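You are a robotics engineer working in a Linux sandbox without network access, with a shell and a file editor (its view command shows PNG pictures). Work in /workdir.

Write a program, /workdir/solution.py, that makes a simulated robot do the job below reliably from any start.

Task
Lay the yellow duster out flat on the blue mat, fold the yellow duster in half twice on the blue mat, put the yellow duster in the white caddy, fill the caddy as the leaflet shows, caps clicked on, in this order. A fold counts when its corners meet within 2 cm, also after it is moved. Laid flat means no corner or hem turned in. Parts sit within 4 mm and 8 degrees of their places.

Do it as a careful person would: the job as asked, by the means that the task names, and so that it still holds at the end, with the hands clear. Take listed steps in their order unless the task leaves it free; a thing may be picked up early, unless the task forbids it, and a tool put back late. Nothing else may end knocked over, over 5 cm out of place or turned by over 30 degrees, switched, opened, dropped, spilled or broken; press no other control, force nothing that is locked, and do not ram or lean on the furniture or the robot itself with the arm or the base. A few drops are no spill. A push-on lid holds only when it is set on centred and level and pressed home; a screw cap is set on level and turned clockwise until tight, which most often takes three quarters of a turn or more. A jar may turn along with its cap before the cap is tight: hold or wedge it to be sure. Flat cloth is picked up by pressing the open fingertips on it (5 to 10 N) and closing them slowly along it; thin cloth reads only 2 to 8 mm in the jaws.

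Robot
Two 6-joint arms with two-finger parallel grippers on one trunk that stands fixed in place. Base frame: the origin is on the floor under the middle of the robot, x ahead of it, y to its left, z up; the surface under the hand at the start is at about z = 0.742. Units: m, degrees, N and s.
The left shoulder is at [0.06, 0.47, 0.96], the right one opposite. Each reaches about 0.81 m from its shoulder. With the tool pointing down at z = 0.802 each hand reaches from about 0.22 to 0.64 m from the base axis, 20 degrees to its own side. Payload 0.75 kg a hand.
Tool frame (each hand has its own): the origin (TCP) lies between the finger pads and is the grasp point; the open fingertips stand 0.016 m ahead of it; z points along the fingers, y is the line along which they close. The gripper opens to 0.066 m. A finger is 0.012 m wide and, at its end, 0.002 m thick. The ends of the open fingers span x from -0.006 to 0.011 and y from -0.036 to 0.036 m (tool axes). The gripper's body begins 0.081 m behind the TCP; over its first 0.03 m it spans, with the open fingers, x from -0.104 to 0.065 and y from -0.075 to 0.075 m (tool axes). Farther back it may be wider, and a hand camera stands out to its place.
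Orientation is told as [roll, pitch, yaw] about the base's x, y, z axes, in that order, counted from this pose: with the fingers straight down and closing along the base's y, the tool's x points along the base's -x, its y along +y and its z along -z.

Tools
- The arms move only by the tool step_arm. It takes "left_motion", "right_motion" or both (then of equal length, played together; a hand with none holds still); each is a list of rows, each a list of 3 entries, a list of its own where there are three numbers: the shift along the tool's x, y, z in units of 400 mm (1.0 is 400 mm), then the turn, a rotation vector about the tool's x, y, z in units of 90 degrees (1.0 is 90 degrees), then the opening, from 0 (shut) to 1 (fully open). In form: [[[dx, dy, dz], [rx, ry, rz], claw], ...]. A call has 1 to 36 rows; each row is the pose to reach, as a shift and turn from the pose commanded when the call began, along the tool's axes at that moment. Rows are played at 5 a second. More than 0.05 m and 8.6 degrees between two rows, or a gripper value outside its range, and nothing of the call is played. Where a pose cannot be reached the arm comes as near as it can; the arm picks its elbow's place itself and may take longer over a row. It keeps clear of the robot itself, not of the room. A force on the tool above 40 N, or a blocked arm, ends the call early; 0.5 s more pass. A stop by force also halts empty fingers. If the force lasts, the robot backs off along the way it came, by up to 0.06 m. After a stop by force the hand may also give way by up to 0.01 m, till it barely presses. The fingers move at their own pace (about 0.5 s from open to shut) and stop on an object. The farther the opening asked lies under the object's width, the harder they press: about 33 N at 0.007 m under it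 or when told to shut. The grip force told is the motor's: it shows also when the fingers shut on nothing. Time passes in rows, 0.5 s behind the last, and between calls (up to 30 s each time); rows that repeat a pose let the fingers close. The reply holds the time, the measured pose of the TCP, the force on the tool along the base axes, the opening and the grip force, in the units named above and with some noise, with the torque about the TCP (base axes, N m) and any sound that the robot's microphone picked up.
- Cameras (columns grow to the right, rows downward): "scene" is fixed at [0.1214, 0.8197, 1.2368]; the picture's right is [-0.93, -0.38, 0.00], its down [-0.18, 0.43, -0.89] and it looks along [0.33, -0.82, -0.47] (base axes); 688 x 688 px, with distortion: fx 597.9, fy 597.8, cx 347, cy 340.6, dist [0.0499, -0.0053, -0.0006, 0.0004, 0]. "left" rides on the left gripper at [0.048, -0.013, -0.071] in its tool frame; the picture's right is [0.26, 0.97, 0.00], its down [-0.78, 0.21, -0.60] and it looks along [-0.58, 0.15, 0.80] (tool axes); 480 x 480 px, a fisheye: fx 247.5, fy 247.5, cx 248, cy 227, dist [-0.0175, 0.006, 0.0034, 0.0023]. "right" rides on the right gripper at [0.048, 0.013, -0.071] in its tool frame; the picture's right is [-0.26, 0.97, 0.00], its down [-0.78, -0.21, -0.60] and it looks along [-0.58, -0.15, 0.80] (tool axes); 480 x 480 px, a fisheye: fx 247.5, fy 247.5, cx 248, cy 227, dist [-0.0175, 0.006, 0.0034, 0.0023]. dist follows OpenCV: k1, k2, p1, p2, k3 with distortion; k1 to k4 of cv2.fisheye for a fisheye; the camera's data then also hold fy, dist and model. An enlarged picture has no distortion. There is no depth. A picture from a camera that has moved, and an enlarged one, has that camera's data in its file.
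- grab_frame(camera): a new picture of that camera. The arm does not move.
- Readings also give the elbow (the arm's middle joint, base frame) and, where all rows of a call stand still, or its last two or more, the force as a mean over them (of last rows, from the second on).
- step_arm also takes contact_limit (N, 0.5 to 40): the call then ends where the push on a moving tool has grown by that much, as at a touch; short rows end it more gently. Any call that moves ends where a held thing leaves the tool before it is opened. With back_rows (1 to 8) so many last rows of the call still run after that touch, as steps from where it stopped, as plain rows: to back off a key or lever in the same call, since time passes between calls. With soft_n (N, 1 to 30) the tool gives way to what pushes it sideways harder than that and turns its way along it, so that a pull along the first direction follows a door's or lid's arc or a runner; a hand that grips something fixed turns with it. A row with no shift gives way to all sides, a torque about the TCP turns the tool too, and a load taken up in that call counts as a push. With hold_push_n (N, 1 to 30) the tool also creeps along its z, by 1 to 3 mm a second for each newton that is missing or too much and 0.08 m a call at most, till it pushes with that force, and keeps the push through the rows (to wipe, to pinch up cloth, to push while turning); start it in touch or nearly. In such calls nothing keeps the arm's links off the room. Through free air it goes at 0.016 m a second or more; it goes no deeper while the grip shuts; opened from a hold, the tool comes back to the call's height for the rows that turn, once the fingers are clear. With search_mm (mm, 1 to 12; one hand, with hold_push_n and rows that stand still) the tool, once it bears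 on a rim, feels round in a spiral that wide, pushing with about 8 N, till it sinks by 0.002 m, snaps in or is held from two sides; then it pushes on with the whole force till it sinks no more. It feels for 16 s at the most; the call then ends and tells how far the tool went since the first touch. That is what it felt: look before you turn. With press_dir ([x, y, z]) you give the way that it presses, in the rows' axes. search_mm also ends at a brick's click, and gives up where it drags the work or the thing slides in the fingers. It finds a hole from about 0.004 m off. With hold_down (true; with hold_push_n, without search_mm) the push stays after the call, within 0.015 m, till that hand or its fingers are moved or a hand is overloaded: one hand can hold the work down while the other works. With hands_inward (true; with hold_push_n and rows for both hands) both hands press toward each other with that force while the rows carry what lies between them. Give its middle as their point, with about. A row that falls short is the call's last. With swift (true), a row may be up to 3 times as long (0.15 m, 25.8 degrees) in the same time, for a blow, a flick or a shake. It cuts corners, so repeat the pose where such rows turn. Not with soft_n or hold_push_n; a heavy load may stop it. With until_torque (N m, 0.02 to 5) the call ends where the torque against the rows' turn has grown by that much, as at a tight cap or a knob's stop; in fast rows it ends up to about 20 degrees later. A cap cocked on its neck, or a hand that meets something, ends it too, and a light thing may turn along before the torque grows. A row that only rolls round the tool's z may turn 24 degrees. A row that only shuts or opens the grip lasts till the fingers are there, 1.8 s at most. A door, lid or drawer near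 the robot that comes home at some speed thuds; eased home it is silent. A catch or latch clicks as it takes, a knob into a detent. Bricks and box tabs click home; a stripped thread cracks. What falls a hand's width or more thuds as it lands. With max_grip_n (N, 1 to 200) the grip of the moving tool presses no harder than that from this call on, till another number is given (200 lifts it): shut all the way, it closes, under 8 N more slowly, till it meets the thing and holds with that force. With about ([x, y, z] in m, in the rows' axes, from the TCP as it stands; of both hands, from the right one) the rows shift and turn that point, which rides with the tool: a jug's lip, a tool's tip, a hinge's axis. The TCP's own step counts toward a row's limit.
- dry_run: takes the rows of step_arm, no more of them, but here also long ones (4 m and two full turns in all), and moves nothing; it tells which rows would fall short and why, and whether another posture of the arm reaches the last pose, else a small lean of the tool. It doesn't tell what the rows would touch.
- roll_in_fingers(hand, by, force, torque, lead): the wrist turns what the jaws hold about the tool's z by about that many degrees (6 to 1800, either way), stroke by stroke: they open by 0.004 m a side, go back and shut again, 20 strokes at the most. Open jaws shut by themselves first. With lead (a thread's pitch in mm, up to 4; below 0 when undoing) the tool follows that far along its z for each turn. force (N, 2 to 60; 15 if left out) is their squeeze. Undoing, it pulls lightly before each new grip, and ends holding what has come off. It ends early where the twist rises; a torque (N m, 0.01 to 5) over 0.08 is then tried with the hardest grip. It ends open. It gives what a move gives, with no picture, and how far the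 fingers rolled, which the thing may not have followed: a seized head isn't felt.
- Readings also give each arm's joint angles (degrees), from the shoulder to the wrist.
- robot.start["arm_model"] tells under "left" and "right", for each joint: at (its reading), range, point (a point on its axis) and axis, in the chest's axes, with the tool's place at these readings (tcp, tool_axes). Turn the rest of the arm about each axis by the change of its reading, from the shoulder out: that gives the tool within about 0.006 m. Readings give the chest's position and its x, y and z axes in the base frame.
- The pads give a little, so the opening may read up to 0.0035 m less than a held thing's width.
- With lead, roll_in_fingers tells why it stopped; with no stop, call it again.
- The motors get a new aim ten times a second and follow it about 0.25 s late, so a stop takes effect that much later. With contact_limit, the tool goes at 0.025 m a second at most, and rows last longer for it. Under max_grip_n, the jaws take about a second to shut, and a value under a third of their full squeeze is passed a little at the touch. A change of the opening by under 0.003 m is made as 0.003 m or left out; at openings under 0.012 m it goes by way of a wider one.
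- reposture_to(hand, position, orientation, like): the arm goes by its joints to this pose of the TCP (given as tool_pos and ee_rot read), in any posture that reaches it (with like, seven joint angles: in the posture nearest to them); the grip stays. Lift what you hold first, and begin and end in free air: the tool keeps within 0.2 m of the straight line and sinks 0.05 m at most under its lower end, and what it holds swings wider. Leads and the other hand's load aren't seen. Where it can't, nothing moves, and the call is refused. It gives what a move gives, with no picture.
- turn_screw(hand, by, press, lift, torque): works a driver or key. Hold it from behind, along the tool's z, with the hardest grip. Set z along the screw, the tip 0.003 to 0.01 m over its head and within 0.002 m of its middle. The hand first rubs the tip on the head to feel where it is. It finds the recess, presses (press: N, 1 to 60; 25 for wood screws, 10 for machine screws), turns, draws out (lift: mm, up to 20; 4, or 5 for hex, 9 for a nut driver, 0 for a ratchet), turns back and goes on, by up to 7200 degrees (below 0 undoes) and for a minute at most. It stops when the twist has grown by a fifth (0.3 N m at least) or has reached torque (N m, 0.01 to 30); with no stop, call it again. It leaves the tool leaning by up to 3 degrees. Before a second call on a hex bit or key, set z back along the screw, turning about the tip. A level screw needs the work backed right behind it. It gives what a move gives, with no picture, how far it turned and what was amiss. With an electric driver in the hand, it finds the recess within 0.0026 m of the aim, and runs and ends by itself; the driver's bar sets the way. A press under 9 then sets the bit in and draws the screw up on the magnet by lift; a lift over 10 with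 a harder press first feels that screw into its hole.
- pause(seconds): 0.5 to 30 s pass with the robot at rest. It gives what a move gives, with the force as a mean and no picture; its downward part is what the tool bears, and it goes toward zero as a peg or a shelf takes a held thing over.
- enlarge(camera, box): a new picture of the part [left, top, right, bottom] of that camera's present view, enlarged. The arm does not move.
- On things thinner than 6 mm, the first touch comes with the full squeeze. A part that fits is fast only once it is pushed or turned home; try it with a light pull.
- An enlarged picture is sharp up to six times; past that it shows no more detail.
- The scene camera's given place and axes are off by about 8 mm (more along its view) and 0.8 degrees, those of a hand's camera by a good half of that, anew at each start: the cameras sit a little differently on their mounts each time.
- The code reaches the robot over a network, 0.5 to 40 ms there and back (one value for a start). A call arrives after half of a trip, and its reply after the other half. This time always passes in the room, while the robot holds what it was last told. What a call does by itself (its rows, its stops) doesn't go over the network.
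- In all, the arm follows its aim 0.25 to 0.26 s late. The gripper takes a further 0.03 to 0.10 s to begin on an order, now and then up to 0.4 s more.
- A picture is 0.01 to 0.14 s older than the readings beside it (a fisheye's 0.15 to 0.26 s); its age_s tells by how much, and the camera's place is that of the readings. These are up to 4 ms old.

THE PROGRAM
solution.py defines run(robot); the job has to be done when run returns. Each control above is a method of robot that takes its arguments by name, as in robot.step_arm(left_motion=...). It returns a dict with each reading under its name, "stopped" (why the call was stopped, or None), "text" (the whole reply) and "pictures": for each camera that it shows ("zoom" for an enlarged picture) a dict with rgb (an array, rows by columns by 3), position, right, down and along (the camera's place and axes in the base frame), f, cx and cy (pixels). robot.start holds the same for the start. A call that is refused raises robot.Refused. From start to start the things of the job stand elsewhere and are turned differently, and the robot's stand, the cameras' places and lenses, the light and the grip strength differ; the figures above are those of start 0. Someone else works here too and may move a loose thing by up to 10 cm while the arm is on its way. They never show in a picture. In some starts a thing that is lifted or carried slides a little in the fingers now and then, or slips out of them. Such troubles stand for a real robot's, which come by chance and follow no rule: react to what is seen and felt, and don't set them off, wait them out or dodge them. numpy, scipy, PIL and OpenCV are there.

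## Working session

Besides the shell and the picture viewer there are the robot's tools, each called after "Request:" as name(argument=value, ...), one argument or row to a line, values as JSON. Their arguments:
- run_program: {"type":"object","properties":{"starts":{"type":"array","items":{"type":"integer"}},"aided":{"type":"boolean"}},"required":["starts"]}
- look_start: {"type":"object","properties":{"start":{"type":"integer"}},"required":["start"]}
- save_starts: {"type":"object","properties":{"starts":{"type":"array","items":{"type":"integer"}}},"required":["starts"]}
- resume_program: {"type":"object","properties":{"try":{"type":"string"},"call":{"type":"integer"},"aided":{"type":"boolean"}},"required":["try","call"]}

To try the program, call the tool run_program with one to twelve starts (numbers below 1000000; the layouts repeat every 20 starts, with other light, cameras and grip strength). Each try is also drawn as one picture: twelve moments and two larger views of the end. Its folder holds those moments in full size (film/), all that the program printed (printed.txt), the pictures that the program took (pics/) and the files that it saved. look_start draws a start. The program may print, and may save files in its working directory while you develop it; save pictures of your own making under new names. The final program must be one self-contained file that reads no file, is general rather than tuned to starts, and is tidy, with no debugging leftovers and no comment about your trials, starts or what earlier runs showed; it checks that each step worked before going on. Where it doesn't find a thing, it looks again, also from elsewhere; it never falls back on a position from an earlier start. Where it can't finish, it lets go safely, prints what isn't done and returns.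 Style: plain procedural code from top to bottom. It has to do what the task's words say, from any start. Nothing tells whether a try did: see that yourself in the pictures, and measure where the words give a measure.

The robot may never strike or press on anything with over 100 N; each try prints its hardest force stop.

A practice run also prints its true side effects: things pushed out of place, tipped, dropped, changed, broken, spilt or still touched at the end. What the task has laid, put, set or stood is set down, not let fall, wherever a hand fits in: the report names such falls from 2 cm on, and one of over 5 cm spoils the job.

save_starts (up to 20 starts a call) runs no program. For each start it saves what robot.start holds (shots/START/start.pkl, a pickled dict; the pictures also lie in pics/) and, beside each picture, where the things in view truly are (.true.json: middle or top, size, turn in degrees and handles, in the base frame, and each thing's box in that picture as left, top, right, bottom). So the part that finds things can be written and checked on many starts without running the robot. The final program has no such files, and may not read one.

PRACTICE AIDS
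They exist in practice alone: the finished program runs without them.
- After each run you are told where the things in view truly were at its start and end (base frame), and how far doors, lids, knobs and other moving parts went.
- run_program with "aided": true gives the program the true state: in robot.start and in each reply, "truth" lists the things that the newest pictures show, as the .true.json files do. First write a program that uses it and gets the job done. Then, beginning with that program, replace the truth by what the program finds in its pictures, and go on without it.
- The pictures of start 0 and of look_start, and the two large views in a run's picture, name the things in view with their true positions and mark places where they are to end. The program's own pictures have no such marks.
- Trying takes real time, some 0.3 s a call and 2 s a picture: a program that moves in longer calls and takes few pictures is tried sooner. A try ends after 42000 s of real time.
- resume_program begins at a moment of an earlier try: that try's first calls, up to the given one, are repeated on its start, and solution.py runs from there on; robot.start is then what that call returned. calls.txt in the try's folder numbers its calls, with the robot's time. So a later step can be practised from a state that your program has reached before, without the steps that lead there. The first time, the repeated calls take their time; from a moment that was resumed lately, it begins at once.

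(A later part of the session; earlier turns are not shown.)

Request:
run_program(
  starts=[5641,5662,5663,5666,5668,5669,5671,5672,5674,5675,5677,5679],
  aided=true,
)

```text
start 5641: the program ran to its end; ended at 409 s after 295 calls; force stops 0; side effects: none; picture: runs/065_start5641/film.png
truly, at the start (base frame, m): yellow duster middle [0.426, 0.451, 0.761], its own corners [[0.469, 0.486, 0.741], [0.521, 0.429, 0.743], [0.393, 0.472, 0.794], [0.363, 0.538, 0.742]], 19% lying open; blue mat top [0.566, 0.11, 0.742], turned -90.0 degrees; white caddy top [0.519, -0.225, 0.745], turned -90.0 degrees; screen mist bottle middle [0.572, 0.397, 0.79], turned 58.0 degrees; swab tube middle [0.649, 0.429, 0.781], turned -156.0 degrees; lens brush middle [0.647, 0.492, 0.783], turned -173.0 degrees; air blower middle [0.758, 0.528, 0.797], turned -164.0 degrees; bottle cap middle [0.671, 0.367, 0.755], turned 152.0 degrees; tube cap middle [0.742, 0.429, 0.747], turned -61.0 degrees; white caddy middle [0.556, -0.225, 0.755], turned -90.0 degrees
truly, at the end (base frame, m): yellow duster middle [0.426, 0.451, 0.761], its own corners [[0.469, 0.486, 0.741], [0.521, 0.429, 0.743], [0.393, 0.472, 0.794], [0.363, 0.538, 0.742]], 19% lying open; blue mat top [0.566, 0.11, 0.742], turned -90.0 degrees; white caddy top [0.517, -0.228, 0.745], turned -90.0 degrees; screen mist bottle middle [0.664, -0.15, 0.795], turned -11.0 degrees; swab tube middle [0.665, -0.198, 0.786], turned 144.0 degrees; lens brush middle [0.665, -0.243, 0.788], turned 115.0 degrees; air blower middle [0.664, -0.3, 0.802], turned 108.0 degrees; bottle cap middle [0.664, -0.15, 0.836], turned 103.0 degrees; tube cap middle [0.665, -0.198, 0.825], turned -92.0 degrees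; green plug middle [0.412, -0.42, 0.745], turned -90.0 degrees; orange plug middle [0.414, -0.465, 0.744], turned -90.0 degrees; yellow plug middle [0.414, -0.51, 0.745], turned -90.0 degrees; green lead middle [0.546, -0.421, 0.742]; orange lead middle [0.546, -0.465, 0.742]; yellow lead middle [0.546, -0.51, 0.742]; white caddy middle [0.554, -0.228, 0.755], turned -90.0 degrees

start 5662: the program ran to its end; ended at 399 s after 301 calls; force stops 3, the hardest at 49 N; side effects: none; picture: runs/065_start5662/film.png
truly, at the start (base frame, m): yellow duster middle [0.333, 0.437, 0.762], its own corners [[0.374, 0.48, 0.741], [0.429, 0.407, 0.744], [0.313, 0.464, 0.794], [0.295, 0.524, 0.741]], 19% lying open; blue mat top [0.466, 0.11, 0.742], turned -90.0 degrees; white caddy top [0.419, -0.225, 0.745], turned -90.0 degrees; screen mist bottle middle [0.646, 0.475, 0.79], turned 6.0 degrees; swab tube middle [0.575, 0.372, 0.781], turned 16.0 degrees; lens brush middle [0.633, 0.334, 0.783], turned 28.0 degrees; air blower middle [0.488, 0.477, 0.797], turned 88.0 degrees; bottle cap middle [0.544, 0.458, 0.755], turned -107.0 degrees; tube cap middle [0.505, 0.374, 0.747], turned -125.0 degrees; white caddy middle [0.456, -0.225, 0.755], turned -90.0 degrees
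truly, at the end (base frame, m): yellow duster middle [0.333, 0.437, 0.762], its own corners [[0.374, 0.48, 0.741], [0.429, 0.407, 0.744], [0.313, 0.464, 0.794], [0.295, 0.524, 0.741]], 19% lying open; blue mat top [0.466, 0.11, 0.742], turned -90.0 degrees; white caddy top [0.421, -0.223, 0.745], turned -89.0 degrees; screen mist bottle middle [0.568, -0.144, 0.795], turned -66.0 degrees; swab tube middle [0.568, -0.193, 0.786], turned -17.0 degrees; lens brush middle [0.568, -0.238, 0.788], turned -27.0 degrees; air blower middle [0.568, -0.294, 0.802], turned 1.0 degrees; bottle cap middle [0.568, -0.144, 0.836], turned -179.0 degrees; tube cap middle [0.568, -0.193, 0.825], turned -159.0 degrees; green plug middle [0.312, -0.42, 0.745], turned -90.0 degrees; orange plug middle [0.314, -0.465, 0.744], turned -90.0 degrees; yellow plug middle [0.314, -0.51, 0.745], turned -90.0 degrees; green lead middle [0.446, -0.421, 0.742]; orange lead middle [0.446, -0.465, 0.742]; yellow lead middle [0.446, -0.51, 0.742]; white caddy middle [0.458, -0.223, 0.755], turned -89.0 degrees

start 5663: the program ran to its end; ended at 441 s after 341 calls; force stops 4, the hardest at 49 N; side effects: none; picture: runs/065_start5663/film.png
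truly, at the start (base frame, m): yellow duster middle [0.422, 0.28, 0.762], its own corners [[0.469, 0.311, 0.741], [0.525, 0.252, 0.741], [0.407, 0.3, 0.795], [0.402, 0.372, 0.741]], 20% lying open; blue mat top [0.566, -0.04, 0.742], turned -90.0 degrees; white caddy top [0.519, -0.375, 0.745], turned -90.0 degrees; screen mist bottle middle [0.756, 0.314, 0.79], turned -126.0 degrees; swab tube middle [0.642, 0.286, 0.781], turned -137.0 degrees; lens brush middle [0.555, 0.211, 0.783], turned -132.0 degrees; air blower middle [0.572, 0.415, 0.797], turned -18.0 degrees; bottle cap middle [0.634, 0.339, 0.755], turned -23.0 degrees; tube cap middle [0.559, 0.297, 0.747], turned -67.0 degrees; white caddy middle [0.556, -0.375, 0.755], turned -90.0 degrees
truly, at the end (base frame, m): yellow duster middle [0.422, 0.28, 0.762], its own corners [[0.469, 0.311, 0.741], [0.525, 0.252, 0.741], [0.407, 0.3, 0.795], [0.402, 0.372, 0.741]], 20% lying open; blue mat top [0.566, -0.04, 0.742], turned -90.0 degrees; white caddy top [0.515, -0.376, 0.745], turned -90.0 degrees; screen mist bottle middle [0.662, -0.299, 0.795], turned 143.0 degrees; swab tube middle [0.663, -0.347, 0.786], turned -154.0 degrees; lens brush middle [0.663, -0.392, 0.788], turned -156.0 degrees; air blower middle [0.662, -0.449, 0.802], turned -89.0 degrees; bottle cap middle [0.662, -0.299, 0.836], turned -88.0 degrees; tube cap middle [0.794, -0.136, 0.753], turned 94.0 degrees; white caddy middle [0.552, -0.376, 0.755], turned -90.0 degrees; green plug middle [0.68, -0.57, 0.745], turned -90.0 degrees; green lead middle [0.546, -0.571, 0.742]; orange plug middle [0.677, -0.615, 0.744], turned -90.0 degrees; orange lead middle [0.546, -0.615, 0.742]; yellow plug middle [0.678, -0.66, 0.745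], turned -90.0 degrees; green plug middle [0.412, -0.57, 0.745], turned -90.0 degrees
<run_path>.GiveUp: the tube cap is not in its place

start 5666: the program ran to its end; ended at 435 s after 331 calls; force stops 3, the hardest at 57 N; side effects: none; picture: runs/065_start5666/film.png
truly, at the start (base frame, m): yellow duster middle [0.377, 0.298, 0.763], its own corners [[0.417, 0.361, 0.741], [0.469, 0.269, 0.741], [0.351, 0.322, 0.791], [0.288, 0.343, 0.741]], 20% lying open; blue mat top [0.516, -0.04, 0.742], turned -90.0 degrees; white caddy top [0.469, -0.375, 0.745], turned -90.0 degrees; screen mist bottle middle [0.701, 0.258, 0.79], turned -175.0 degrees; swab tube middle [0.556, 0.229, 0.781], turned -33.0 degrees; lens brush middle [0.522, 0.295, 0.783], turned -158.0 degrees; air blower middle [0.624, 0.234, 0.797], turned -145.0 degrees; bottle cap middle [0.701, 0.357, 0.755], turned 58.0 degrees; tube cap middle [0.592, 0.299, 0.747], turned -160.0 degrees
truly, at the end (base frame, m): yellow duster middle [0.377, 0.298, 0.763], its own corners [[0.417, 0.361, 0.741], [0.469, 0.269, 0.741], [0.351, 0.322, 0.791], [0.288, 0.343, 0.741]], 20% lying open; blue mat top [0.516, -0.04, 0.742], turned -90.0 degrees; white caddy top [0.467, -0.376, 0.745], turned -91.0 degrees; screen mist bottle middle [0.616, -0.302, 0.795], turned 124.0 degrees; swab tube middle [0.615, -0.35, 0.786], turned -63.0 degrees; lens brush middle [0.613, -0.395, 0.788], turned 152.0 degrees; air blower middle [0.612, -0.451, 0.802], turned 164.0 degrees; bottle cap middle [0.616, -0.302, 0.836], turned 26.0 degrees; tube cap middle [0.615, -0.35, 0.825], turned 147.0 degrees; green plug middle [0.362, -0.57, 0.745], turned -90.0 degrees; white caddy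 middle [0.504, -0.377, 0.755], turned -91.0 degrees; orange plug middle [0.364, -0.615, 0.744], turned -90.0 degrees; green lead middle [0.496, -0.571, 0.742]; yellow plug middle [0.364, -0.66, 0.745], turned -90.0 degrees; orange lead middle [0.496, -0.615, 0.742]; yellow lead middle [0.496, -0.66, 0.742]

start 5668: the program ran to its end; ended at 407 s after 300 calls; force stops 3, the hardest at 55 N; side effects: none; picture: runs/065_start5668/film.png
truly, at the start (base frame, m): yellow duster middle [0.329, 0.267, 0.76], its own corners [[0.38, 0.299, 0.741], [0.428, 0.242, 0.743], [0.284, 0.29, 0.787], [0.293, 0.365, 0.741]], 20% lying open; blue mat top [0.466, -0.09, 0.742], turned -90.0 degrees; white caddy top [0.419, -0.425, 0.745], turned -90.0 degrees; screen mist bottle middle [0.674, 0.309, 0.79], turned 121.0 degrees; swab tube middle [0.469, 0.2, 0.781], turned 88.0 degrees; lens brush middle [0.621, 0.323, 0.783], turned -102.0 degrees; air blower middle [0.605, 0.249, 0.797], turned 89.0 degrees; bottle cap middle [0.714, 0.254, 0.755], turned -151.0 degrees; tube cap middle [0.583, 0.164, 0.747], turned -101.0 degrees; white caddy middle [0.456, -0.425, 0.755], turned -90.0 degrees
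truly, at the end (base frame, m): yellow duster middle [0.329, 0.267, 0.76], its own corners [[0.38, 0.299, 0.741], [0.428, 0.242, 0.743], [0.284, 0.29, 0.787], [0.293, 0.365, 0.741]], 20% lying open; blue mat top [0.466, -0.09, 0.742], turned -90.0 degrees; white caddy top [0.417, -0.426, 0.745], turned -91.0 degrees; screen mist bottle middle [0.566, -0.35, 0.795], turned 25.0 degrees; swab tube middle [0.565, -0.399, 0.786], turned 61.0 degrees; lens brush middle [0.565, -0.445, 0.788], turned -142.0 degrees; air blower middle [0.563, -0.5, 0.802], turned 29.0 degrees; bottle cap middle [0.566, -0.35, 0.836], turned 137.0 degrees; tube cap middle [0.565, -0.399, 0.825], turned -121.0 degrees; white caddy middle [0.454, -0.427, 0.755], turned -91.0 degrees; green plug middle [0.312, -0.62, 0.745], turned -90.0 degrees; green lead middle [0.446, -0.621, 0.742]; orange plug middle [0.314, -0.665, 0.744], turned -90.0 degrees; orange lead middle [0.446, -0.665, 0.742]; yellow plug middle [0.314, -0.71, 0.745], turned -90.0 degrees

start 5669: the program ran to its end; ended at 449 s after 361 calls; force stops 6, the hardest at 56 N; side effects: none; picture: runs/065_start5669/film.png
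truly, at the start (base frame, m): yellow duster middle [0.384, 0.365, 0.762], its own corners [[0.45, 0.443, 0.742], [0.481, 0.326, 0.741], [0.329, 0.384, 0.778], [0.327, 0.454, 0.741]], 21% lying open; blue mat top [0.516, 0.01, 0.742], turned -90.0 degrees; white caddy top [0.469, -0.325, 0.745], turned -90.0 degrees; screen mist bottle middle [0.621, 0.29, 0.79], turned 157.0 degrees; swab tube middle [0.716, 0.288, 0.781], turned 123.0 degrees; lens brush middle [0.511, 0.352, 0.783], turned 109.0 degrees; air blower middle [0.696, 0.416, 0.797], turned 129.0 degrees; bottle cap middle [0.605, 0.409, 0.755], turned 113.0 degrees; tube cap middle [0.543, 0.305, 0.747], turned -71.0 degrees
truly, at the end (base frame, m): yellow duster middle [0.384, 0.365, 0.762], its own corners [[0.45, 0.443, 0.742], [0.481, 0.326, 0.741], [0.329, 0.384, 0.778], [0.327, 0.454, 0.741]], 21% lying open; blue mat top [0.516, 0.01, 0.742], turned -90.0 degrees; white caddy top [0.476, -0.324, 0.745], turned -90.0 degrees; screen mist bottle middle [0.624, -0.246, 0.795], turned 101.0 degrees; swab tube middle [0.624, -0.295, 0.786], turned 90.0 degrees; lens brush middle [0.624, -0.34, 0.788], turned 57.0 degrees; air blower middle [0.623, -0.397, 0.802], turned 57.0 degrees; bottle cap middle [0.624, -0.246, 0.836], turned 41.0 degrees; tube cap middle [0.624, -0.295, 0.825], turned -108.0 degrees; green plug middle [0.362, -0.52, 0.745], turned -90.0 degrees; orange plug middle [0.364, -0.565, 0.744], turned -90.0 degrees; white caddy middle [0.513, -0.324, 0.755], turned -90.0 degrees; green lead middle [0.496, -0.521, 0.742]; yellow plug middle [0.364, -0.61, 0.745], turned -90.0 degrees; orange lead middle [0.496, -0.565, 0.742]; yellow lead middle [0.496, -0.61, 0.742]

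start 5671: the program ran to its end; ended at 459 s after 346 calls; force stops 6, the hardest at 54 N; side effects: none; picture: runs/065_start5671/film.png
truly, at the start (base frame, m): yellow duster middle [0.325, 0.344, 0.763], its own corners [[0.372, 0.376, 0.741], [0.424, 0.306, 0.741], [0.303, 0.36, 0.794], [0.317, 0.434, 0.741]], 19% lying open; blue mat top [0.466, 0.01, 0.742], turned -90.0 degrees; white caddy top [0.419, -0.325, 0.745], turned -90.0 degrees; screen mist bottle middle [0.463, 0.29, 0.79], turned 123.0 degrees; swab tube middle [0.701, 0.358, 0.781], turned -54.0 degrees; lens brush middle [0.715, 0.269, 0.783], turned -92.0 degrees; air blower middle [0.58, 0.289, 0.797], turned -60.0 degrees; bottle cap middle [0.376, 0.449, 0.755], turned 59.0 degrees; tube cap middle [0.518, 0.386, 0.747], turned 56.0 degrees; white caddy middle [0.456, -0.325, 0.755], turned -90.0 degrees
truly, at the end (base frame, m): yellow duster middle [0.325, 0.344, 0.763], its own corners [[0.372, 0.376, 0.741], [0.424, 0.306, 0.741], [0.303, 0.36, 0.794], [0.317, 0.434, 0.741]], 19% lying open; blue mat top [0.466, 0.01, 0.742], turned -90.0 degrees; white caddy top [0.419, -0.326, 0.745], turned -90.0 degrees; screen mist bottle middle [0.567, -0.249, 0.795], turned 55.0 degrees; swab tube middle [0.567, -0.298, 0.786], turned -90.0 degrees; lens brush middle [0.567, -0.343, 0.788], turned -128.0 degrees; air blower middle [0.565, -0.4, 0.802], turned -131.0 degrees; bottle cap middle [0.567, -0.249, 0.836], turned -100.0 degrees; tube cap middle [0.567, -0.298, 0.825], turned 2.0 degrees; green plug middle [0.312, -0.52, 0.745], turned -90.0 degrees; white caddy middle [0.456, -0.327, 0.755], turned -90.0 degrees; orange plug middle [0.315, -0.565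, 0.744], turned -90.0 degrees; green lead middle [0.446, -0.52, 0.742]; orange lead middle [0.446, -0.565, 0.742]; yellow plug middle [0.314, -0.61, 0.745], turned -90.0 degrees; yellow lead middle [0.446, -0.61, 0.742]

start 5672: the program ran to its end; ended at 402 s after 317 calls; force stops 3, the hardest at 45 N; side effects: none; picture: runs/065_start5672/film.png
truly, at the start (base frame, m): yellow duster middle [0.324, 0.448, 0.757], its own corners [[0.375, 0.491, 0.741], [0.434, 0.437, 0.741], [0.258, 0.448, 0.741], [0.286, 0.546, 0.741]], 26% lying open; blue mat top [0.466, 0.11, 0.742], turned -90.0 degrees; white caddy top [0.419, -0.225, 0.745], turned -90.0 degrees; screen mist bottle middle [0.476, 0.442, 0.79], turned -44.0 degrees; swab tube middle [0.631, 0.5, 0.781], turned 171.0 degrees; lens brush middle [0.702, 0.44, 0.783], turned -3.0 degrees; air blower middle [0.565, 0.443, 0.797], turned -157.0 degrees; bottle cap middle [0.733, 0.329, 0.755], turned 178.0 degrees; tube cap middle [0.553, 0.359, 0.747], turned -178.0 degrees; white caddy middle [0.456, -0.225, 0.755], turned -90.0 degrees
truly, at the end (base frame, m): yellow duster middle [0.324, 0.448, 0.757], its own corners [[0.375, 0.491, 0.741], [0.434, 0.437, 0.741], [0.258, 0.448, 0.741], [0.286, 0.546, 0.741]], 26% lying open; blue mat top [0.466, 0.11, 0.742], turned -90.0 degrees; white caddy top [0.42, -0.225, 0.745], turned -91.0 degrees; screen mist bottle middle [0.569, -0.149, 0.795], turned -128.0 degrees; swab tube middle [0.568, -0.197, 0.786], turned 121.0 degrees; lens brush middle [0.568, -0.243, 0.788], turned -68.0 degrees; air blower middle [0.566, -0.299, 0.802], turned 132.0 degrees; bottle cap middle [0.569, -0.149, 0.836], turned 172.0 degrees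; tube cap middle [0.568, -0.197, 0.825], turned 130.0 degrees; green plug middle [0.312, -0.42, 0.745], turned -90.0 degrees; orange plug middle [0.314, -0.465, 0.744], turned -90.0 degrees; yellow plug middle [0.314, -0.51, 0.745], turned -90.0 degrees; green lead middle [0.446, -0.421, 0.742]; orange lead middle [0.446, -0.465, 0.742]; yellow lead middle [0.446, -0.51, 0.742]; white caddy middle [0.457, -0.226, 0.755], turned -91.0 degrees

start 5674: the program ran to its end; ended at 125 s after 87 calls; force stops 0; side effects: none; picture: runs/065_start5674/film.png
truly, at the start (base frame, m): yellow duster middle [0.344, 0.231, 0.762], its own corners [[0.392, 0.272, 0.741], [0.441, 0.188, 0.741], [0.317, 0.243, 0.795], [0.328, 0.332, 0.741]], 21% lying open; blue mat top [0.466, -0.09, 0.742], turned -90.0 degrees; white caddy top [0.419, -0.425, 0.745], turned -90.0 degrees; screen mist bottle middle [0.552, 0.344, 0.79], turned -71.0 degrees; swab tube middle [0.777, 0.228, 0.781], turned 135.0 degrees; lens brush middle [0.6, 0.192, 0.783], turned -119.0 degrees; air blower middle [0.486, 0.246, 0.797], turned -171.0 degrees; bottle cap middle [0.696, 0.239, 0.755], turned -151.0 degrees; tube cap middle [0.609, 0.275, 0.747], turned -159.0 degrees; white caddy middle [0.456, -0.425, 0.755], turned -90.0 degrees
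truly, at the end (base frame, m): yellow duster middle [0.344, 0.231, 0.762], its own corners [[0.392, 0.272, 0.741], [0.441, 0.188, 0.741], [0.317, 0.243, 0.795], [0.328, 0.332, 0.741]], 21% lying open; blue mat top [0.466, -0.09, 0.742], turned -90.0 degrees; white caddy top [0.419, -0.425, 0.745], turned -90.0 degrees; screen mist bottle middle [0.552, 0.344, 0.79], turned -71.0 degrees; swab tube middle [0.777, 0.228, 0.781], turned 135.0 degrees; lens brush middle [0.6, 0.192, 0.783], turned -119.0 degrees; air blower middle [0.486, 0.246, 0.797], turned -171.0 degrees; bottle cap middle [0.696, 0.239, 0.755], turned -151.0 degrees; tube cap middle [0.609, 0.275, 0.747], turned -159.0 degrees; white caddy middle [0.456, -0.425, 0.755], turned -90.0 degrees; green plug middle [0.312, -0.62, 0.745], turned -90.0 degrees; green lead middle [0.446, -0.621, 0.742]; orange plug middle [0.314, -0.665, 0.744], turned -90.0 degrees; orange lead middle [0.446, -0.665, 0.742]; yellow plug middle [0.314, -0.71, 0.745], turned -90.0 degrees; green plug middle [0.58, -0.62, 0.745], turned -90.0 degrees
<run_path>.GiveUp: the bottle is not in its place

start 5675: the program ran to its end; ended at 484 s after 372 calls; force stops 6, the hardest at 54 N; side effects: none; picture: runs/065_start5675/film.png
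truly, at the start (base frame, m): yellow duster middle [0.335, 0.323, 0.762], its own corners [[0.384, 0.4, 0.741], [0.427, 0.294, 0.741], [0.332, 0.324, 0.807], [0.294, 0.427, 0.741]], 21% lying open; blue mat top [0.466, 0.01, 0.742], turned -90.0 degrees; white caddy top [0.419, -0.325, 0.745], turned -90.0 degrees; screen mist bottle middle [0.547, 0.268, 0.79], turned -59.0 degrees; swab tube middle [0.544, 0.331, 0.781], turned -157.0 degrees; lens brush middle [0.698, 0.268, 0.783], turned -11.0 degrees; air blower middle [0.758, 0.343, 0.797], turned -178.0 degrees; bottle cap middle [0.449, 0.411, 0.755], turned -84.0 degrees; tube cap middle [0.496, 0.32, 0.747], turned 6.0 degrees; white caddy middle [0.456, -0.325, 0.755], turned -90.0 degrees
truly, at the end (base frame, m): yellow duster middle [0.335, 0.323, 0.762], its own corners [[0.384, 0.4, 0.741], [0.427, 0.294, 0.741], [0.332, 0.324, 0.807], [0.294, 0.427, 0.741]], 21% lying open; blue mat top [0.466, 0.01, 0.742], turned -90.0 degrees; white caddy top [0.42, -0.324, 0.745], turned -90.0 degrees; screen mist bottle middle [0.567, -0.245, 0.795], turned -85.0 degrees; swab tube middle [0.567, -0.294, 0.786], turned 158.0 degrees; lens brush middle [0.567, -0.338, 0.788], turned -56.0 degrees; air blower middle [0.566, -0.394, 0.802], turned 103.0 degrees; bottle cap middle [0.567, -0.245, 0.836], turned -176.0 degrees; tube cap middle [0.567, -0.294, 0.825], turned -37.0 degrees; green plug middle [0.312, -0.52, 0.745], turned -90.0 degrees; white caddy middle [0.457, -0.323, 0.755], turned -90.0 degrees; orange plug middle [0.315, -0.565, 0.744], turned -90.0 degrees; green lead middle [0.446, -0.52, 0.742]; orange lead middle [0.446, -0.565, 0.742]; yellow plug middle [0.314, -0.61, 0.745], turned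 -90.0 degrees; yellow lead middle [0.446, -0.61, 0.742]

start 5677: the program ran to its end; ended at 459 s after 352 calls; force stops 6, the hardest at 54 N; side effects: none; picture: runs/065_start5677/film.png
truly, at the start (base frame, m): yellow duster middle [0.367, 0.277, 0.766], its own corners [[0.42, 0.317, 0.741], [0.465, 0.242, 0.741], [0.327, 0.285, 0.802], [0.314, 0.368, 0.741]], 20% lying open; blue mat top [0.516, -0.04, 0.742], turned -90.0 degrees; white caddy top [0.469, -0.375, 0.745], turned -90.0 degrees; screen mist bottle middle [0.608, 0.233, 0.79], turned -59.0 degrees; swab tube middle [0.736, 0.234, 0.781], turned -174.0 degrees; lens brush middle [0.691, 0.311, 0.783], turned 100.0 degrees; air blower middle [0.528, 0.382, 0.797], turned 180.0 degrees; bottle cap middle [0.498, 0.298, 0.755], turned -40.0 degrees; tube cap middle [0.668, 0.263, 0.747], turned 102.0 degrees
truly, at the end (base frame, m): yellow duster middle [0.367, 0.277, 0.766], its own corners [[0.42, 0.317, 0.741], [0.465, 0.242, 0.741], [0.327, 0.285, 0.802], [0.314, 0.368, 0.741]], 20% lying open; blue mat top [0.516, -0.04, 0.742], turned -90.0 degrees; white caddy top [0.469, -0.376, 0.745], turned -91.0 degrees; screen mist bottle middle [0.618, -0.299, 0.795], turned -125.0 degrees; swab tube middle [0.617, -0.348, 0.786], turned 151.0 degrees; lens brush middle [0.616, -0.393, 0.788], turned 47.0 degrees; air blower middle [0.615, -0.45, 0.802], turned 115.0 degrees; bottle cap middle [0.618, -0.299, 0.836], turned -97.0 degrees; tube cap middle [0.617, -0.348, 0.825], turned 55.0 degrees; green plug middle [0.362, -0.57, 0.745], turned -90.0 degrees; white caddy middle [0.506, -0.376, 0.755], turned -91.0 degrees; orange plug middle [0.364, -0.615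, 0.744], turned -90.0 degrees; green lead middle [0.496, -0.571, 0.742]; yellow plug middle [0.364, -0.66, 0.745], turned -90.0 degrees; orange lead middle [0.496, -0.615, 0.742]; yellow lead middle [0.496, -0.66, 0.742]

start 5679: the program ran to its end; ended at 449 s after 345 calls; force stops 4, the hardest at 54 N; side effects: none; picture: runs/065_start5679/film.png
truly, at the start (base frame, m): yellow duster middle [0.394, 0.329, 0.758], its own corners [[0.465, 0.402, 0.741], [0.51, 0.319, 0.741], [0.327, 0.32, 0.741], [0.37, 0.417, 0.741]], 27% lying open; blue mat top [0.516, 0.01, 0.742], turned -90.0 degrees; white caddy top [0.469, -0.325, 0.745], turned -90.0 degrees; screen mist bottle middle [0.748, 0.285, 0.79], turned 86.0 degrees; swab tube middle [0.784, 0.387, 0.781], turned 178.0 degrees; lens brush middle [0.451, 0.441, 0.783], turned -15.0 degrees; air blower middle [0.543, 0.404, 0.797], turned -31.0 degrees; bottle cap middle [0.726, 0.35, 0.755], turned 53.0 degrees; tube cap middle [0.676, 0.254, 0.747], turned 93.0 degrees; white caddy middle [0.506, -0.325, 0.755], turned -90.0 degrees
truly, at the end (base frame, m): yellow duster middle [0.394, 0.329, 0.758], its own corners [[0.465, 0.402, 0.741], [0.507, 0.311, 0.741], [0.327, 0.32, 0.741], [0.37, 0.417, 0.741]], 27% lying open; blue mat top [0.516, 0.01, 0.742], turned -90.0 degrees; white caddy top [0.482, -0.323, 0.745], turned -90.0 degrees; screen mist bottle middle [0.629, -0.246, 0.795], turned 4.0 degrees; swab tube middle [0.722, -0.26, 0.753], turned 123.0 degrees; lens brush middle [0.628, -0.34, 0.788], turned -122.0 degrees; air blower middle [0.627, -0.396, 0.802], turned -112.0 degrees; bottle cap middle [0.629, -0.246, 0.836], turned -19.0 degrees; tube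 cap middle [0.755, -0.239, 0.753], turned 123.0 degrees; green plug middle [0.362, -0.52, 0.745], turned -90.0 degrees; orange plug middle [0.364, -0.565, 0.744], turned -90.0 degrees; white caddy middle [0.519, -0.323, 0.755], turned -90.0 degrees; green lead middle [0.496, -0.521, 0.742]; yellow plug middle [0.364, -0.61, 0.745], turned -90.0 degrees; orange lead middle [0.496, -0.565, 0.742]; yellow lead middle [0.496, -0.61, 0.742]
```

```bash
cd /workdir; echo ==5674; cut -c1-220 runs/065_start5674/dbg.txt | head -70; echo ==5663; cut -c1-260 runs/065_start5663/dbg.txt | tail -75
```

```text
==5674
[28 29s] caddy [-0.0036  0.002  -0.2879] 5.45
[33 38s] located blower 0.53 0.64 err [11.6, 9.2, 0.5] tilt 0.0/0
[33 38s] located bottle 0.3 0.84 err [-15.4, 83.7, 0.5] tilt 0.0/0
[33 38s] located tube 0.26 0.86 err [2.1, -0.8, 0.0] tilt 0.0/0
[33 38s] located brush 0.16 0.52 err [-79.8, 81.0, 0.0] tilt 0.0/0
[33 38s] located bottle cap 0.53 0.71 err [1.3, -1.5, 0.0] tilt 0.0/0
[33 38s] located tube cap 0.64 0.78 err [1.5, -1.0, 0.6] tilt 0.0/0
[38 47s] located brush 0.28 0.97 err [-77.8, 77.3, 0.0] tilt 0.0/0
[38 47s] CHECKPOINT found 38
[38 47s] plan right bottle None
[38 47s] plan left bottle (np.float64(0.0), array([-5.867, 25.   ,  0.002]), array([0.365, 0.049, 0.742]))
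[40 51s] refit bottle 1 0.5 err [-15.4, 83.7, 0.5] tilt 0.0/0
[45 58s] located bottle 0.2 0.75 err [-15.6, 83.8, 0.5] tilt 0.0/0
[50 68s] located bottle 0.26 0.85 err [-15.4, 83.6, 0.5] tilt 0.0/0
[50 68s] plan right bottle None
[50 68s] plan left bottle (np.float64(0.0), array([-5.882, 25.   ,  0.002]), array([0.365, 0.049, 0.742]))
[52 70s] refit bottle 1 0.5 err [-15.4, 83.6, 0.5] tilt 0.0/0
[57 77s] located bottle 0.17 0.52 err [-20.8, 80.3, 0.5] tilt 0.0/0
[62 86s] located bottle 0.27 0.78 err [-15.3, 83.5, 0.5] tilt 0.0/0
[67 95s] located bottle 0.22 0.65 err [71.0, 101.1, 0.5] tilt 0.0/0
[72 103s] located bottle 0.27 0.67 err [2.7, 0.1, 0.5] tilt 0.0/0
[77 111s] located bottle 0.22 0.74 err [-15.6, 83.7, 0.5] tilt 0.0/0
[82 118s] located bottle 0.26 0.62 err [-4.0, -3.9, 0.5] tilt 0.0/0
[87 125s] located bottle 0.08 0.37 err [110.0, 107.1, 0.5] tilt 0.0/0
[87 125s] Traceback (most recent call last):
  File "solution.py", line 2750, in dev_run
    try: body(spy)
         ~~~~^^^^^
  File "solution.py", line 2870, in body
    fill_caddy()
    ~~~~~~~~~~^^
  File "solution.py", line 2673, in fill_caddy
    raise GiveUp("the %s is not in its place" % name)
<run_path>.GiveUp: the bottle is not in its place

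[87 125s] wall 371
==5663
[281 366s] held tube cap 0 [0.9, -0.4, -1.7] [0.2, 0.0, -0.1] 0.0259
[284 369s] stood [-1.5  1.9 -2.8]
[287 372s] refit tube cap 1 0.99 err [1.3, -2.5, 1.0] tilt 0.0/0
[287 372s] plan right tube cap (np.float64(1.02), array([59.85 , 25.   ,  0.009]), array([56.598, 25.   ,  0.009]))
[289 376s] refit tube cap 1 0.99 err [2.0, 2.2, 1.2] tilt 0.0/0
[294 382s] gripped tube cap [59.85  25.     0.009] 0.0263 12.6 [ 7.  -3.1  1.6]
[294 382s] way in 18 -1
[294 382s] carry [[0.392, 0.105, 0.07], [0.601, -0.301, 0.07], [0.601, -0.301, 0.107], [0.651, -0.35, 0.107]]
[298 392s] refit tube 1 0.99 err [-1.6, 0.4, 1.9] tilt 0.1/0
[298 392s] refit tube 1 0.99 err [-2.2, 0.0, 1.8] tilt 0.1/0
[298 392s] refit tube cap 2 0.99 err [-1.7, -0.4, 1.1] tilt 17.0/18
[298 392s] held tube cap 0 [-0.8, 0.6, -3.2] [-0.4, -0.5, 0.2] 0.0263
[298 392s] way in 18 -1
[298 392s] line [-0.5, -0.6, 11.5] truly ([-4.0, -4.0, 31.4], 18)
[304 396s] refit tube 1 0.99 err [-3.1, -0.4, 0.9] tilt 0.1/0
[304 396s] refit tube 1 0.99 err [-2.8, 1.7, 1.0] tilt 0.1/0
[304 396s] refit tube cap 2 0.99 err [-2.3, -0.9, 1.5] tilt 18.0/19
[304 396s] held tube cap 0 [0.5, 0.4, -0.2] [0.1, 0.1, -0.1] 0.0263
[304 396s] way in 18 -1
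[304 396s] line [0.5, -0.2, -0.0] truly ([-4.0, -4.0, 18.4], 19)
[305 398s] entered [-0.1  0.9  0.7] [-7.7, -0.8, 1.8] ([-2.0, -3.0, 6.4], 19)
[306 400s] entered [-2.2 -0.9 -3.7] [-6.2, -0.7, 3.5] ([-1.0, -1.0, 1.4], 1)
[310 403s] refit tube cap 2 0.99 err [-2.9, 0.2, 1.0] tilt 0.3/0
[312 408s] pushed 10 [0.8 0.4 2.3] [2.8, -0.5, 13.0] 0
[313 409s] pushed 18 [2.5 0.3 3. ] [-1.0, -0.8, 16.5] 0
[314 410s] pushed 26 [2.5 0.8 3.3] [5.0, 0.3, 22.6] 0
[315 412s] pushed 33 [2.7 0.7 3.4] [-5.0, -1.2, 26.3] 0
[316 413s] pushed 40 [4.  1.  4.4] [-11.1, -2.9, 27.2] 0
[317 414s] pushed 46 [3.5 1.3 4.8] [-6.2, -2.2, 34.4] 0
[318 414s] STOP stopped in row 2 (right hand): the force on the tool passed its limit at 45 N (the readings are from after the stop); the commanded pose is now the measured one
[318 415s] shoved 68 [3.6 2.  2.1] [-4.6, -0.6, 2.2] 0 t: 415.4
left_tool_pos: [0.4703, -0.1053, 0.9615]
left_ee_rot: [4.6, -46.2, -59.3]
left_force: [3.2, -4.5, 1.2]
left_ft_torque: [0.12, 0.04, 0.0]
left_grip_width: 0.0636
left_grip_force: 0.0
left_joint angles: [54.9, 48.0, 0.0, 45.2, -2.2, 40.4, -1.4]
left_elbow: [0.211, 0.255, 1.116]
right_tool_pos
[320 418s] capped 0 ([0.0, 0.0, 1.4], 0) ([1.0, -1.0, 0.0], 0)
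[324 421s] STOP stopped in row 6 (right hand): the held thing left the tool; the commanded pose is now the measured one
[324 423s] pushed 10 [ 3.5 -0.9  7.7] [-5.0, -0.9, -0.4] 0
[326 425s] capped 0 ([132.0, 211.0, -71.6], 90) ([0.0, -1.0, 0.0], 0)
[331 431s] pushed 10 [1.  1.  7.8] [2.8, 1.0, 12.8] 0
[332 432s] pushed 18 [2.  1.2 8.5] [4.3, 0.8, 16.9] 0
[333 434s] pushed 26 [2.3 1.7 8.8] [3.7, 0.8, 19.2] 0
[334 435s] pushed 33 [3.6 2.1 9.1] [-8.0, -2.4, 23.1] 0
[335 436s] pushed 40 [3.  2.  9.3] [4.5, 0.7, 28.7] 0
[336 438s] pushed 46 [3.7 2.1 9.6] [-2.4, -1.9, 33.1] 0
[337 438s] STOP stopped in row 3 (right hand): the force on the tool passed its limit at 49 N (the readings are from after the stop); the commanded pose is now the measured one
[337 438s] shoved 86 [3.8 2.9 7.7] [-2.5, 0.0, -0.2] 0 t: 438.5
left_tool_pos: [0.4704, -0.1053, 0.9604]
left_ee_rot: [4.5, -46.1, -59.2]
left_force: [1.2, -1.3, 1.1]
left_ft_torque: [0.16, 0.04, 0.05]
left_grip_width: 0.0636
left_grip_force: 0.0
left_joint angles: [54.9, 48.0, 0.0, 45.5, -2.1, 40.3, -1.4]
left_elbow: [0.211, 0.2551, 1.117]
right_tool_p
[339 441s] capped 0 ([131.0, 211.0, -71.6], 90) ([1.0, -1.0, 0.0], 0)
[341 441s] refit tube cap 2 0.75 err [-136.4, -209.9, 71.6] tilt 0.2/90
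[341 441s] Traceback (most recent call last):
  File "solution.py", line 2750, in dev_run
    try: body(spy)
         ~~~~^^^^^
  File "solution.py", line 2870, in body
    fill_caddy()
    ~~~~~~~~~~^^
  File "solution.py", line 2673, in fill_caddy
    raise GiveUp("the %s is not in its place" % name)
<run_path>.GiveUp: the tube cap is not in its place

[341 441s] wall 1781
```

```bash
cd /workdir; echo ==5679; grep -E "pushed|shoved|capped|AGAIN|STOP|in place|SOUND" runs/065_start5679/dbg.txt | cut -c1-200 | tail -60; echo ==5641; grep -E "pushed|shoved|capped|AGAIN|STOP|in place" runs/065_start5641/dbg.txt | cut -c1-200; echo; for f in runs/065*/dbg.txt; do echo $f; grep -E "shoved" $f | cut -c1-75; done
```

```text
==5679
[223 298s] SOUND heard snap
[223 299s] pushed 10 [-0.4  1.2  0.5] [6.6, 4.3, 13.4] 1
[225 302s] capped 1 ([0.0, 0.0, 1.5], 0) ([2.0, -0.5, -0.5], 0)
[225 302s] AGAIN
[230 308s] pushed 10 [ 0.5 -1.   0.6] [-3.3, -1.4, 11.9] 0
[231 309s] pushed 18 [ 0.8 -1.2  0.8] [-0.3, -0.9, 17.6] 0
[232 311s] pushed 26 [ 1.8 -1.   1.1] [0.7, 0.8, 21.1] 0
[233 312s] pushed 33 [ 1.7 -0.8  1.3] [5.1, 2.2, 28.1] 0
[234 313s] pushed 40 [ 1.8 -1.1  1.3] [6.1, 2.3, 30.8] 0
[235 313s] STOP stopped in row 2 (right hand): the force on the tool passed its limit at 42 N (the readings are from after the stop); the commanded pose is now the measured one
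[235 314s] shoved 62 [ 1.6 -0.8  0.3] [0.9, 0.7, 2.0] 0 t: 314.2
[237 317s] capped 0 ([0.0, 0.0, 1.5], 0) ([2.0, -0.5, -0.5], 0)
[242 323s] pushed 10 [-0.  -0.3  0.6] [5.8, 1.9, 14.3] 0
[243 324s] pushed 18 [ 0.2 -0.1  0.7] [-2.3, -1.6, 17.9] 0
[244 325s] pushed 26 [0.8 0.6 1. ] [-3.3, -0.7, 23.4] 0
[245 327s] pushed 33 [0.7 0.7 1.3] [6.5, 3.9, 29.1] 0
[246 328s] pushed 40 [0.2 0.6 1.5] [10.9, 5.5, 34.7] 0
[247 328s] STOP stopped in row 2 (right hand): the force on the tool passed its limit at 54 N (the readings are from after the stop); the commanded pose is now the measured one
[247 329s] shoved 72 [1.1 1.2 0.5] [-2.9, -1.2, 1.3] 0 t: 328.8
[249 331s] capped 0 ([0.0, 0.0, 1.5], 0) ([1.0, -0.5, -0.5], 0)
[253 336s] pushed 10 [ 1.9 -0.3  4. ] [-7.1, -1.5, 11.7] 0
[254 338s] pushed 18 [ 3.5 -0.6 11.9] [2.8, 1.1, 12.4] 0
[256 340s] capped 0 ([0.0, 0.0, 1.5], 0) ([1.0, -0.5, -0.5], 0)
[258 340s] in place True
[301 394s] SOUND heard snap
[301 396s] pushed 10 [0.5 1.2 1.6] [4.6, 1.6, 12.9] 1
[303 398s] capped 1 ([0.0, 0.0, 0.4], 0) ([2.0, -1.0, 0.0], 0)
[303 398s] AGAIN
[305 402s] pushed 10 [ 2.1 -5.2  1.3] [-1.3, 0.0, 10.3] 0
[306 403s] pushed 18 [ 3.3 -5.1  1.9] [-5.4, -0.9, 16.2] 0
[307 404s] pushed 26 [ 3.3 -5.2  2.1] [0.8, 0.5, 21.5] 0
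[308 406s] pushed 33 [ 3.3 -5.4  2.3] [3.8, 1.8, 26.9] 0
[309 407s] pushed 40 [ 4.2 -4.9  2.5] [-3.2, 0.3, 30.6] 0
[310 408s] pushed 46 [ 4.1 -5.4  2.8] [2.7, 2.0, 34.5] 0
[311 408s] STOP stopped in row 2 (right hand): the force on the tool passed its limit at 45 N (the readings are from after the stop); the commanded pose is now the measured one
[311 409s] shoved 68 [ 4.2 -6.6  1.2] [-0.3, 0.9, 1.9] 0 t: 409.1
[313 411s] capped 0 ([0.0, 0.0, 0.4], 0) ([2.0, -2.0, 0.0], 0)
[318 418s] pushed 10 [ 0.5 -0.3  1.5] [4.4, 1.4, 15.5] 0
[319 419s] pushed 18 [2.6 0.5 1.9] [-4.6, -1.4, 17.1] 0
[320 420s] pushed 26 [2.7 0.1 2. ] [-1.8, -1.1, 22.8] 0
[321 422s] pushed 33 [3.5 0.4 2.3] [-5.9, -1.5, 27.2] 0
[322 423s] pushed 40 [3.1 0.4 2.4] [-0.2, 0.2, 32.2] 0
[323 423s] STOP stopped in row 2 (right hand): the force on the tool passed its limit at 45 N (the readings are from after the stop); the commanded pose is now the measured one
[323 424s] shoved 72 [3.3 0.4 1.4] [7.0, 2.3, 1.6] 0 t: 424.0
[325 426s] capped 0 ([0.0, 0.0, 0.4], 0) ([1.0, -2.0, 0.0], 0)
[329 432s] pushed 10 [3.1 0.5 5.5] [-3.4, -0.5, 11.3] 0
[330 433s] pushed 18 [4.  0.8 5.6] [0.5, 0.9, 16.5] 0
[331 434s] pushed 26 [4.1 0.7 5.9] [-2.6, -1.1, 20.4] 0
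[332 436s] pushed 33 [4.8 0.8 6.2] [-6.1, -2.0, 23.4] 0
[333 437s] pushed 40 [4.9 0.9 6.3] [-3.6, -0.7, 27.1] 0
[334 438s] pushed 46 [4.3 0.8 6.5] [6.2, 3.0, 33.4] 0
[335 438s] STOP stopped in row 3 (right hand): the held thing left the tool; the commanded pose is now the measured one
[335 439s] shoved 86 [32.1  7.2 66.3] [-3.8, -0.5, 0.2] 0 t: 439.2
[337 443s] capped 0 ([33.0, 21.0, -38.6], 90) ([105.0, 34.0, -33.0], 90)
[339 443s] in place False
==5641
[245 336s] pushed 10 [-1.4 -0.2 -0.1] [-3.0, -2.0, 11.2] 0
[246 338s] pushed 18 [-0.   0.1  0.3] [5.9, 1.7, 16.5] 0
[247 339s] pushed 26 [ 1.5 -0.3  0.7] [-0.1, -0.5, 21.2] 0
[248 341s] pushed 33 [ 1.4 -0.6  0.9] [0.0, 0.3, 26.4] 0
[249 342s] pushed 40 [1.7 0.4 1.4] [-1.4, -1.1, 29.3] 1
[251 346s] capped 1 ([0.0, 0.0, 1.5], 0) ([0.0, -0.5, -0.5], 0)
[289 400s] pushed 10 [-0.4 -0.9  0.8] [-2.5, -1.7, 12.7] 0
[290 401s] pushed 18 [ 1.3 -0.4  1.7] [-3.2, -2.1, 16.5] 0
[291 402s] pushed 26 [1.7 0.4 2.5] [2.3, 0.5, 20.4] 1
[293 406s] capped 1 ([0.0, 0.0, 0.4], 0) ([1.0, 0.0, 0.0], 0)

runs/065_start5641/dbg.txt
runs/065_start5662/dbg.txt
[267 361s] shoved 68 [4.9 2.3 4.1] [-6.1, -3.6, 1.0] 0 t: 360.8
[279 375s] shoved 72 [3.3 0.6 4.4] [-3.1, -1.2, 0.7] 0 t: 374.9
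[291 390s] shoved 80 [3.8 0.3 4.3] [-5.3, -3.7, 1.2] 0 t: 389.6
runs/065_start5663/dbg.txt
[244 323s] shoved 68 [3.5 1.  0.8] [-8.3, -2.2, -0.1] 0 t: 322.9
[256 338s] shoved 72 [2.9 0.7 0.9] [-9.2, -2.2, -0.3] 0 t: 337.5
[318 415s] shoved 68 [3.6 2.  2.1] [-4.6, -0.6, 2.2] 0 t: 415.4
[337 438s] shoved 86 [3.8 2.9 7.7] [-2.5, 0.0, -0.2] 0 t: 438.5
runs/065_start5666/dbg.txt
[298 398s] shoved 68 [2.5 0.1 3.1] [7.0, 2.4, 3.0] 0 t: 397.9
[309 412s] shoved 72 [3.3 1.7 2.8] [0.4, 0.5, 0.1] 0 t: 411.6
[321 426s] shoved 80 [3.7 0.5 3.2] [1.2, 0.4, 2.5] 0 t: 425.9
runs/065_start5668/dbg.txt
[265 368s] shoved 68 [5.4 2.4 3.1] [-1.3, -0.9, 2.1] 0 t: 368.1
[277 382s] shoved 72 [4.7 1.2 3.2] [-1.6, -0.3, 3.4] 0 t: 382.2
[290 397s] shoved 86 [4.8 2.3 3.2] [-1.9, -0.9, 3.7] 0 t: 397.3
runs/065_start5669/dbg.txt
[240 307s] shoved 68 [3.2 2.4 3.6] [-2.0, -1.0, 2.0] 0 t: 307.0
[252 321s] shoved 72 [2.1 0.6 3.3] [-2.8, -1.2, 1.0] 0 t: 321.0
[263 335s] shoved 80 [4.6 1.2 3.4] [-0.4, -0.1, -0.5] 0 t: 335.2
[327 412s] shoved 68 [5.2 2.5 4.1] [-5.4, -1.5, 0.3] 0 t: 412.2
[339 426s] shoved 72 [3.1 2.1 4.2] [-2.1, -0.5, 1.4] 0 t: 426.3
[351 440s] shoved 80 [4.4 1.4 3.9] [-8.5, -2.8, 0.1] 0 t: 440.2
runs/065_start5671/dbg.txt
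[224 310s] shoved 62 [2.3 0.3 2.7] [-1.6, -0.2, 1.0] 0 t: 310.5
[235 324s] shoved 72 [3.7 1.5 2.8] [-2.0, -1.2, 2.2] 0 t: 324.3
[247 339s] shoved 80 [2.9 1.2 2.8] [2.1, 0.2, 1.6] 0 t: 338.8
[311 420s] shoved 68 [4.4 1.  4. ] [1.1, 0.8, 10.4] 0 t: 420.4
[324 436s] shoved 78 [6.8 1.3 3.7] [0.7, 0.6, 4.3] 0 t: 435.6
[336 450s] shoved 80 [ 6.7 -1.3  3.7] [0.0, 0.8, 3.6] 0 t: 449.6
runs/065_start5672/dbg.txt
[284 365s] shoved 68 [3.7 1.8 1.7] [-4.9, -2.6, 1.1] 0 t: 365.2
[295 379s] shoved 72 [1.6 2.4 2.2] [-3.4, -2.4, 2.7] 0 t: 378.8
[307 393s] shoved 80 [2.4 1.3 2.1] [-4.5, -1.6, 0.6] 0 t: 393.3
runs/065_start5674/dbg.txt
runs/065_start5675/dbg.txt
[244 325s] shoved 68 [4.7 0.4 3.6] [-4.5, -1.7, 0.6] 0 t: 325.1
[255 339s] shoved 72 [2.  1.7 4. ] [-1.8, -0.2, 1.1] 0 t: 339.3
[267 354s] shoved 80 [3.7 1.2 3.8] [-4.3, -2.7, 0.1] 0 t: 353.8
[337 445s] shoved 68 [5.6 3.9 5. ] [-3.1, -0.5, 2.2] 0 t: 445.4
[349 460s] shoved 72 [4.5 1.  4.9] [-2.7, -0.7, 1.2] 0 t: 459.8
[362 475s] shoved 86 [5.6 0.6 5.1] [-2.2, 0.0, 1.8] 0 t: 475.4
runs/065_start5677/dbg.txt
[236 317s] shoved 62 [4.3 0.2 3.2] [-0.2, 0.6, 1.6] 0 t: 317.3
[248 332s] shoved 72 [ 3.4 -0.3  3.6] [0.9, 1.2, 1.3] 0 t: 332.0
[259 346s] shoved 80 [2.9 2.2 3.4] [-0.2, 0.1, 0.3] 0 t: 345.5
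[319 422s] shoved 68 [4.3 3.5 4.2] [-5.5, -1.0, 1.0] 0 t: 422.2
[330 436s] shoved 72 [4.4 2.  4.4] [-5.2, -0.4, 2.6] 0 t: 435.9
[342 450s] shoved 86 [5.4 3.1 4.5] [-1.0, -1.3, 5.8] 0 t: 450.4
runs/065_start5679/dbg.txt
[235 314s] shoved 62 [ 1.6 -0.8  0.3] [0.9, 0.7, 2.0] 0 t: 314.2
[247 329s] shoved 72 [1.1 1.2 0.5] [-2.9, -1.2, 1.3] 0 t: 328.8
[311 409s] shoved 68 [ 4.2 -6.6  1.2] [-0.3, 0.9, 1.9] 0 t: 409.1
[323 424s] shoved 72 [3.3 0.4 1.4] [7.0, 2.3, 1.6] 0 t: 424.0
[335 439s] shoved 86 [32.1  7.2 66.3] [-3.8, -0.5, 0.2] 0 t: 439.2
```

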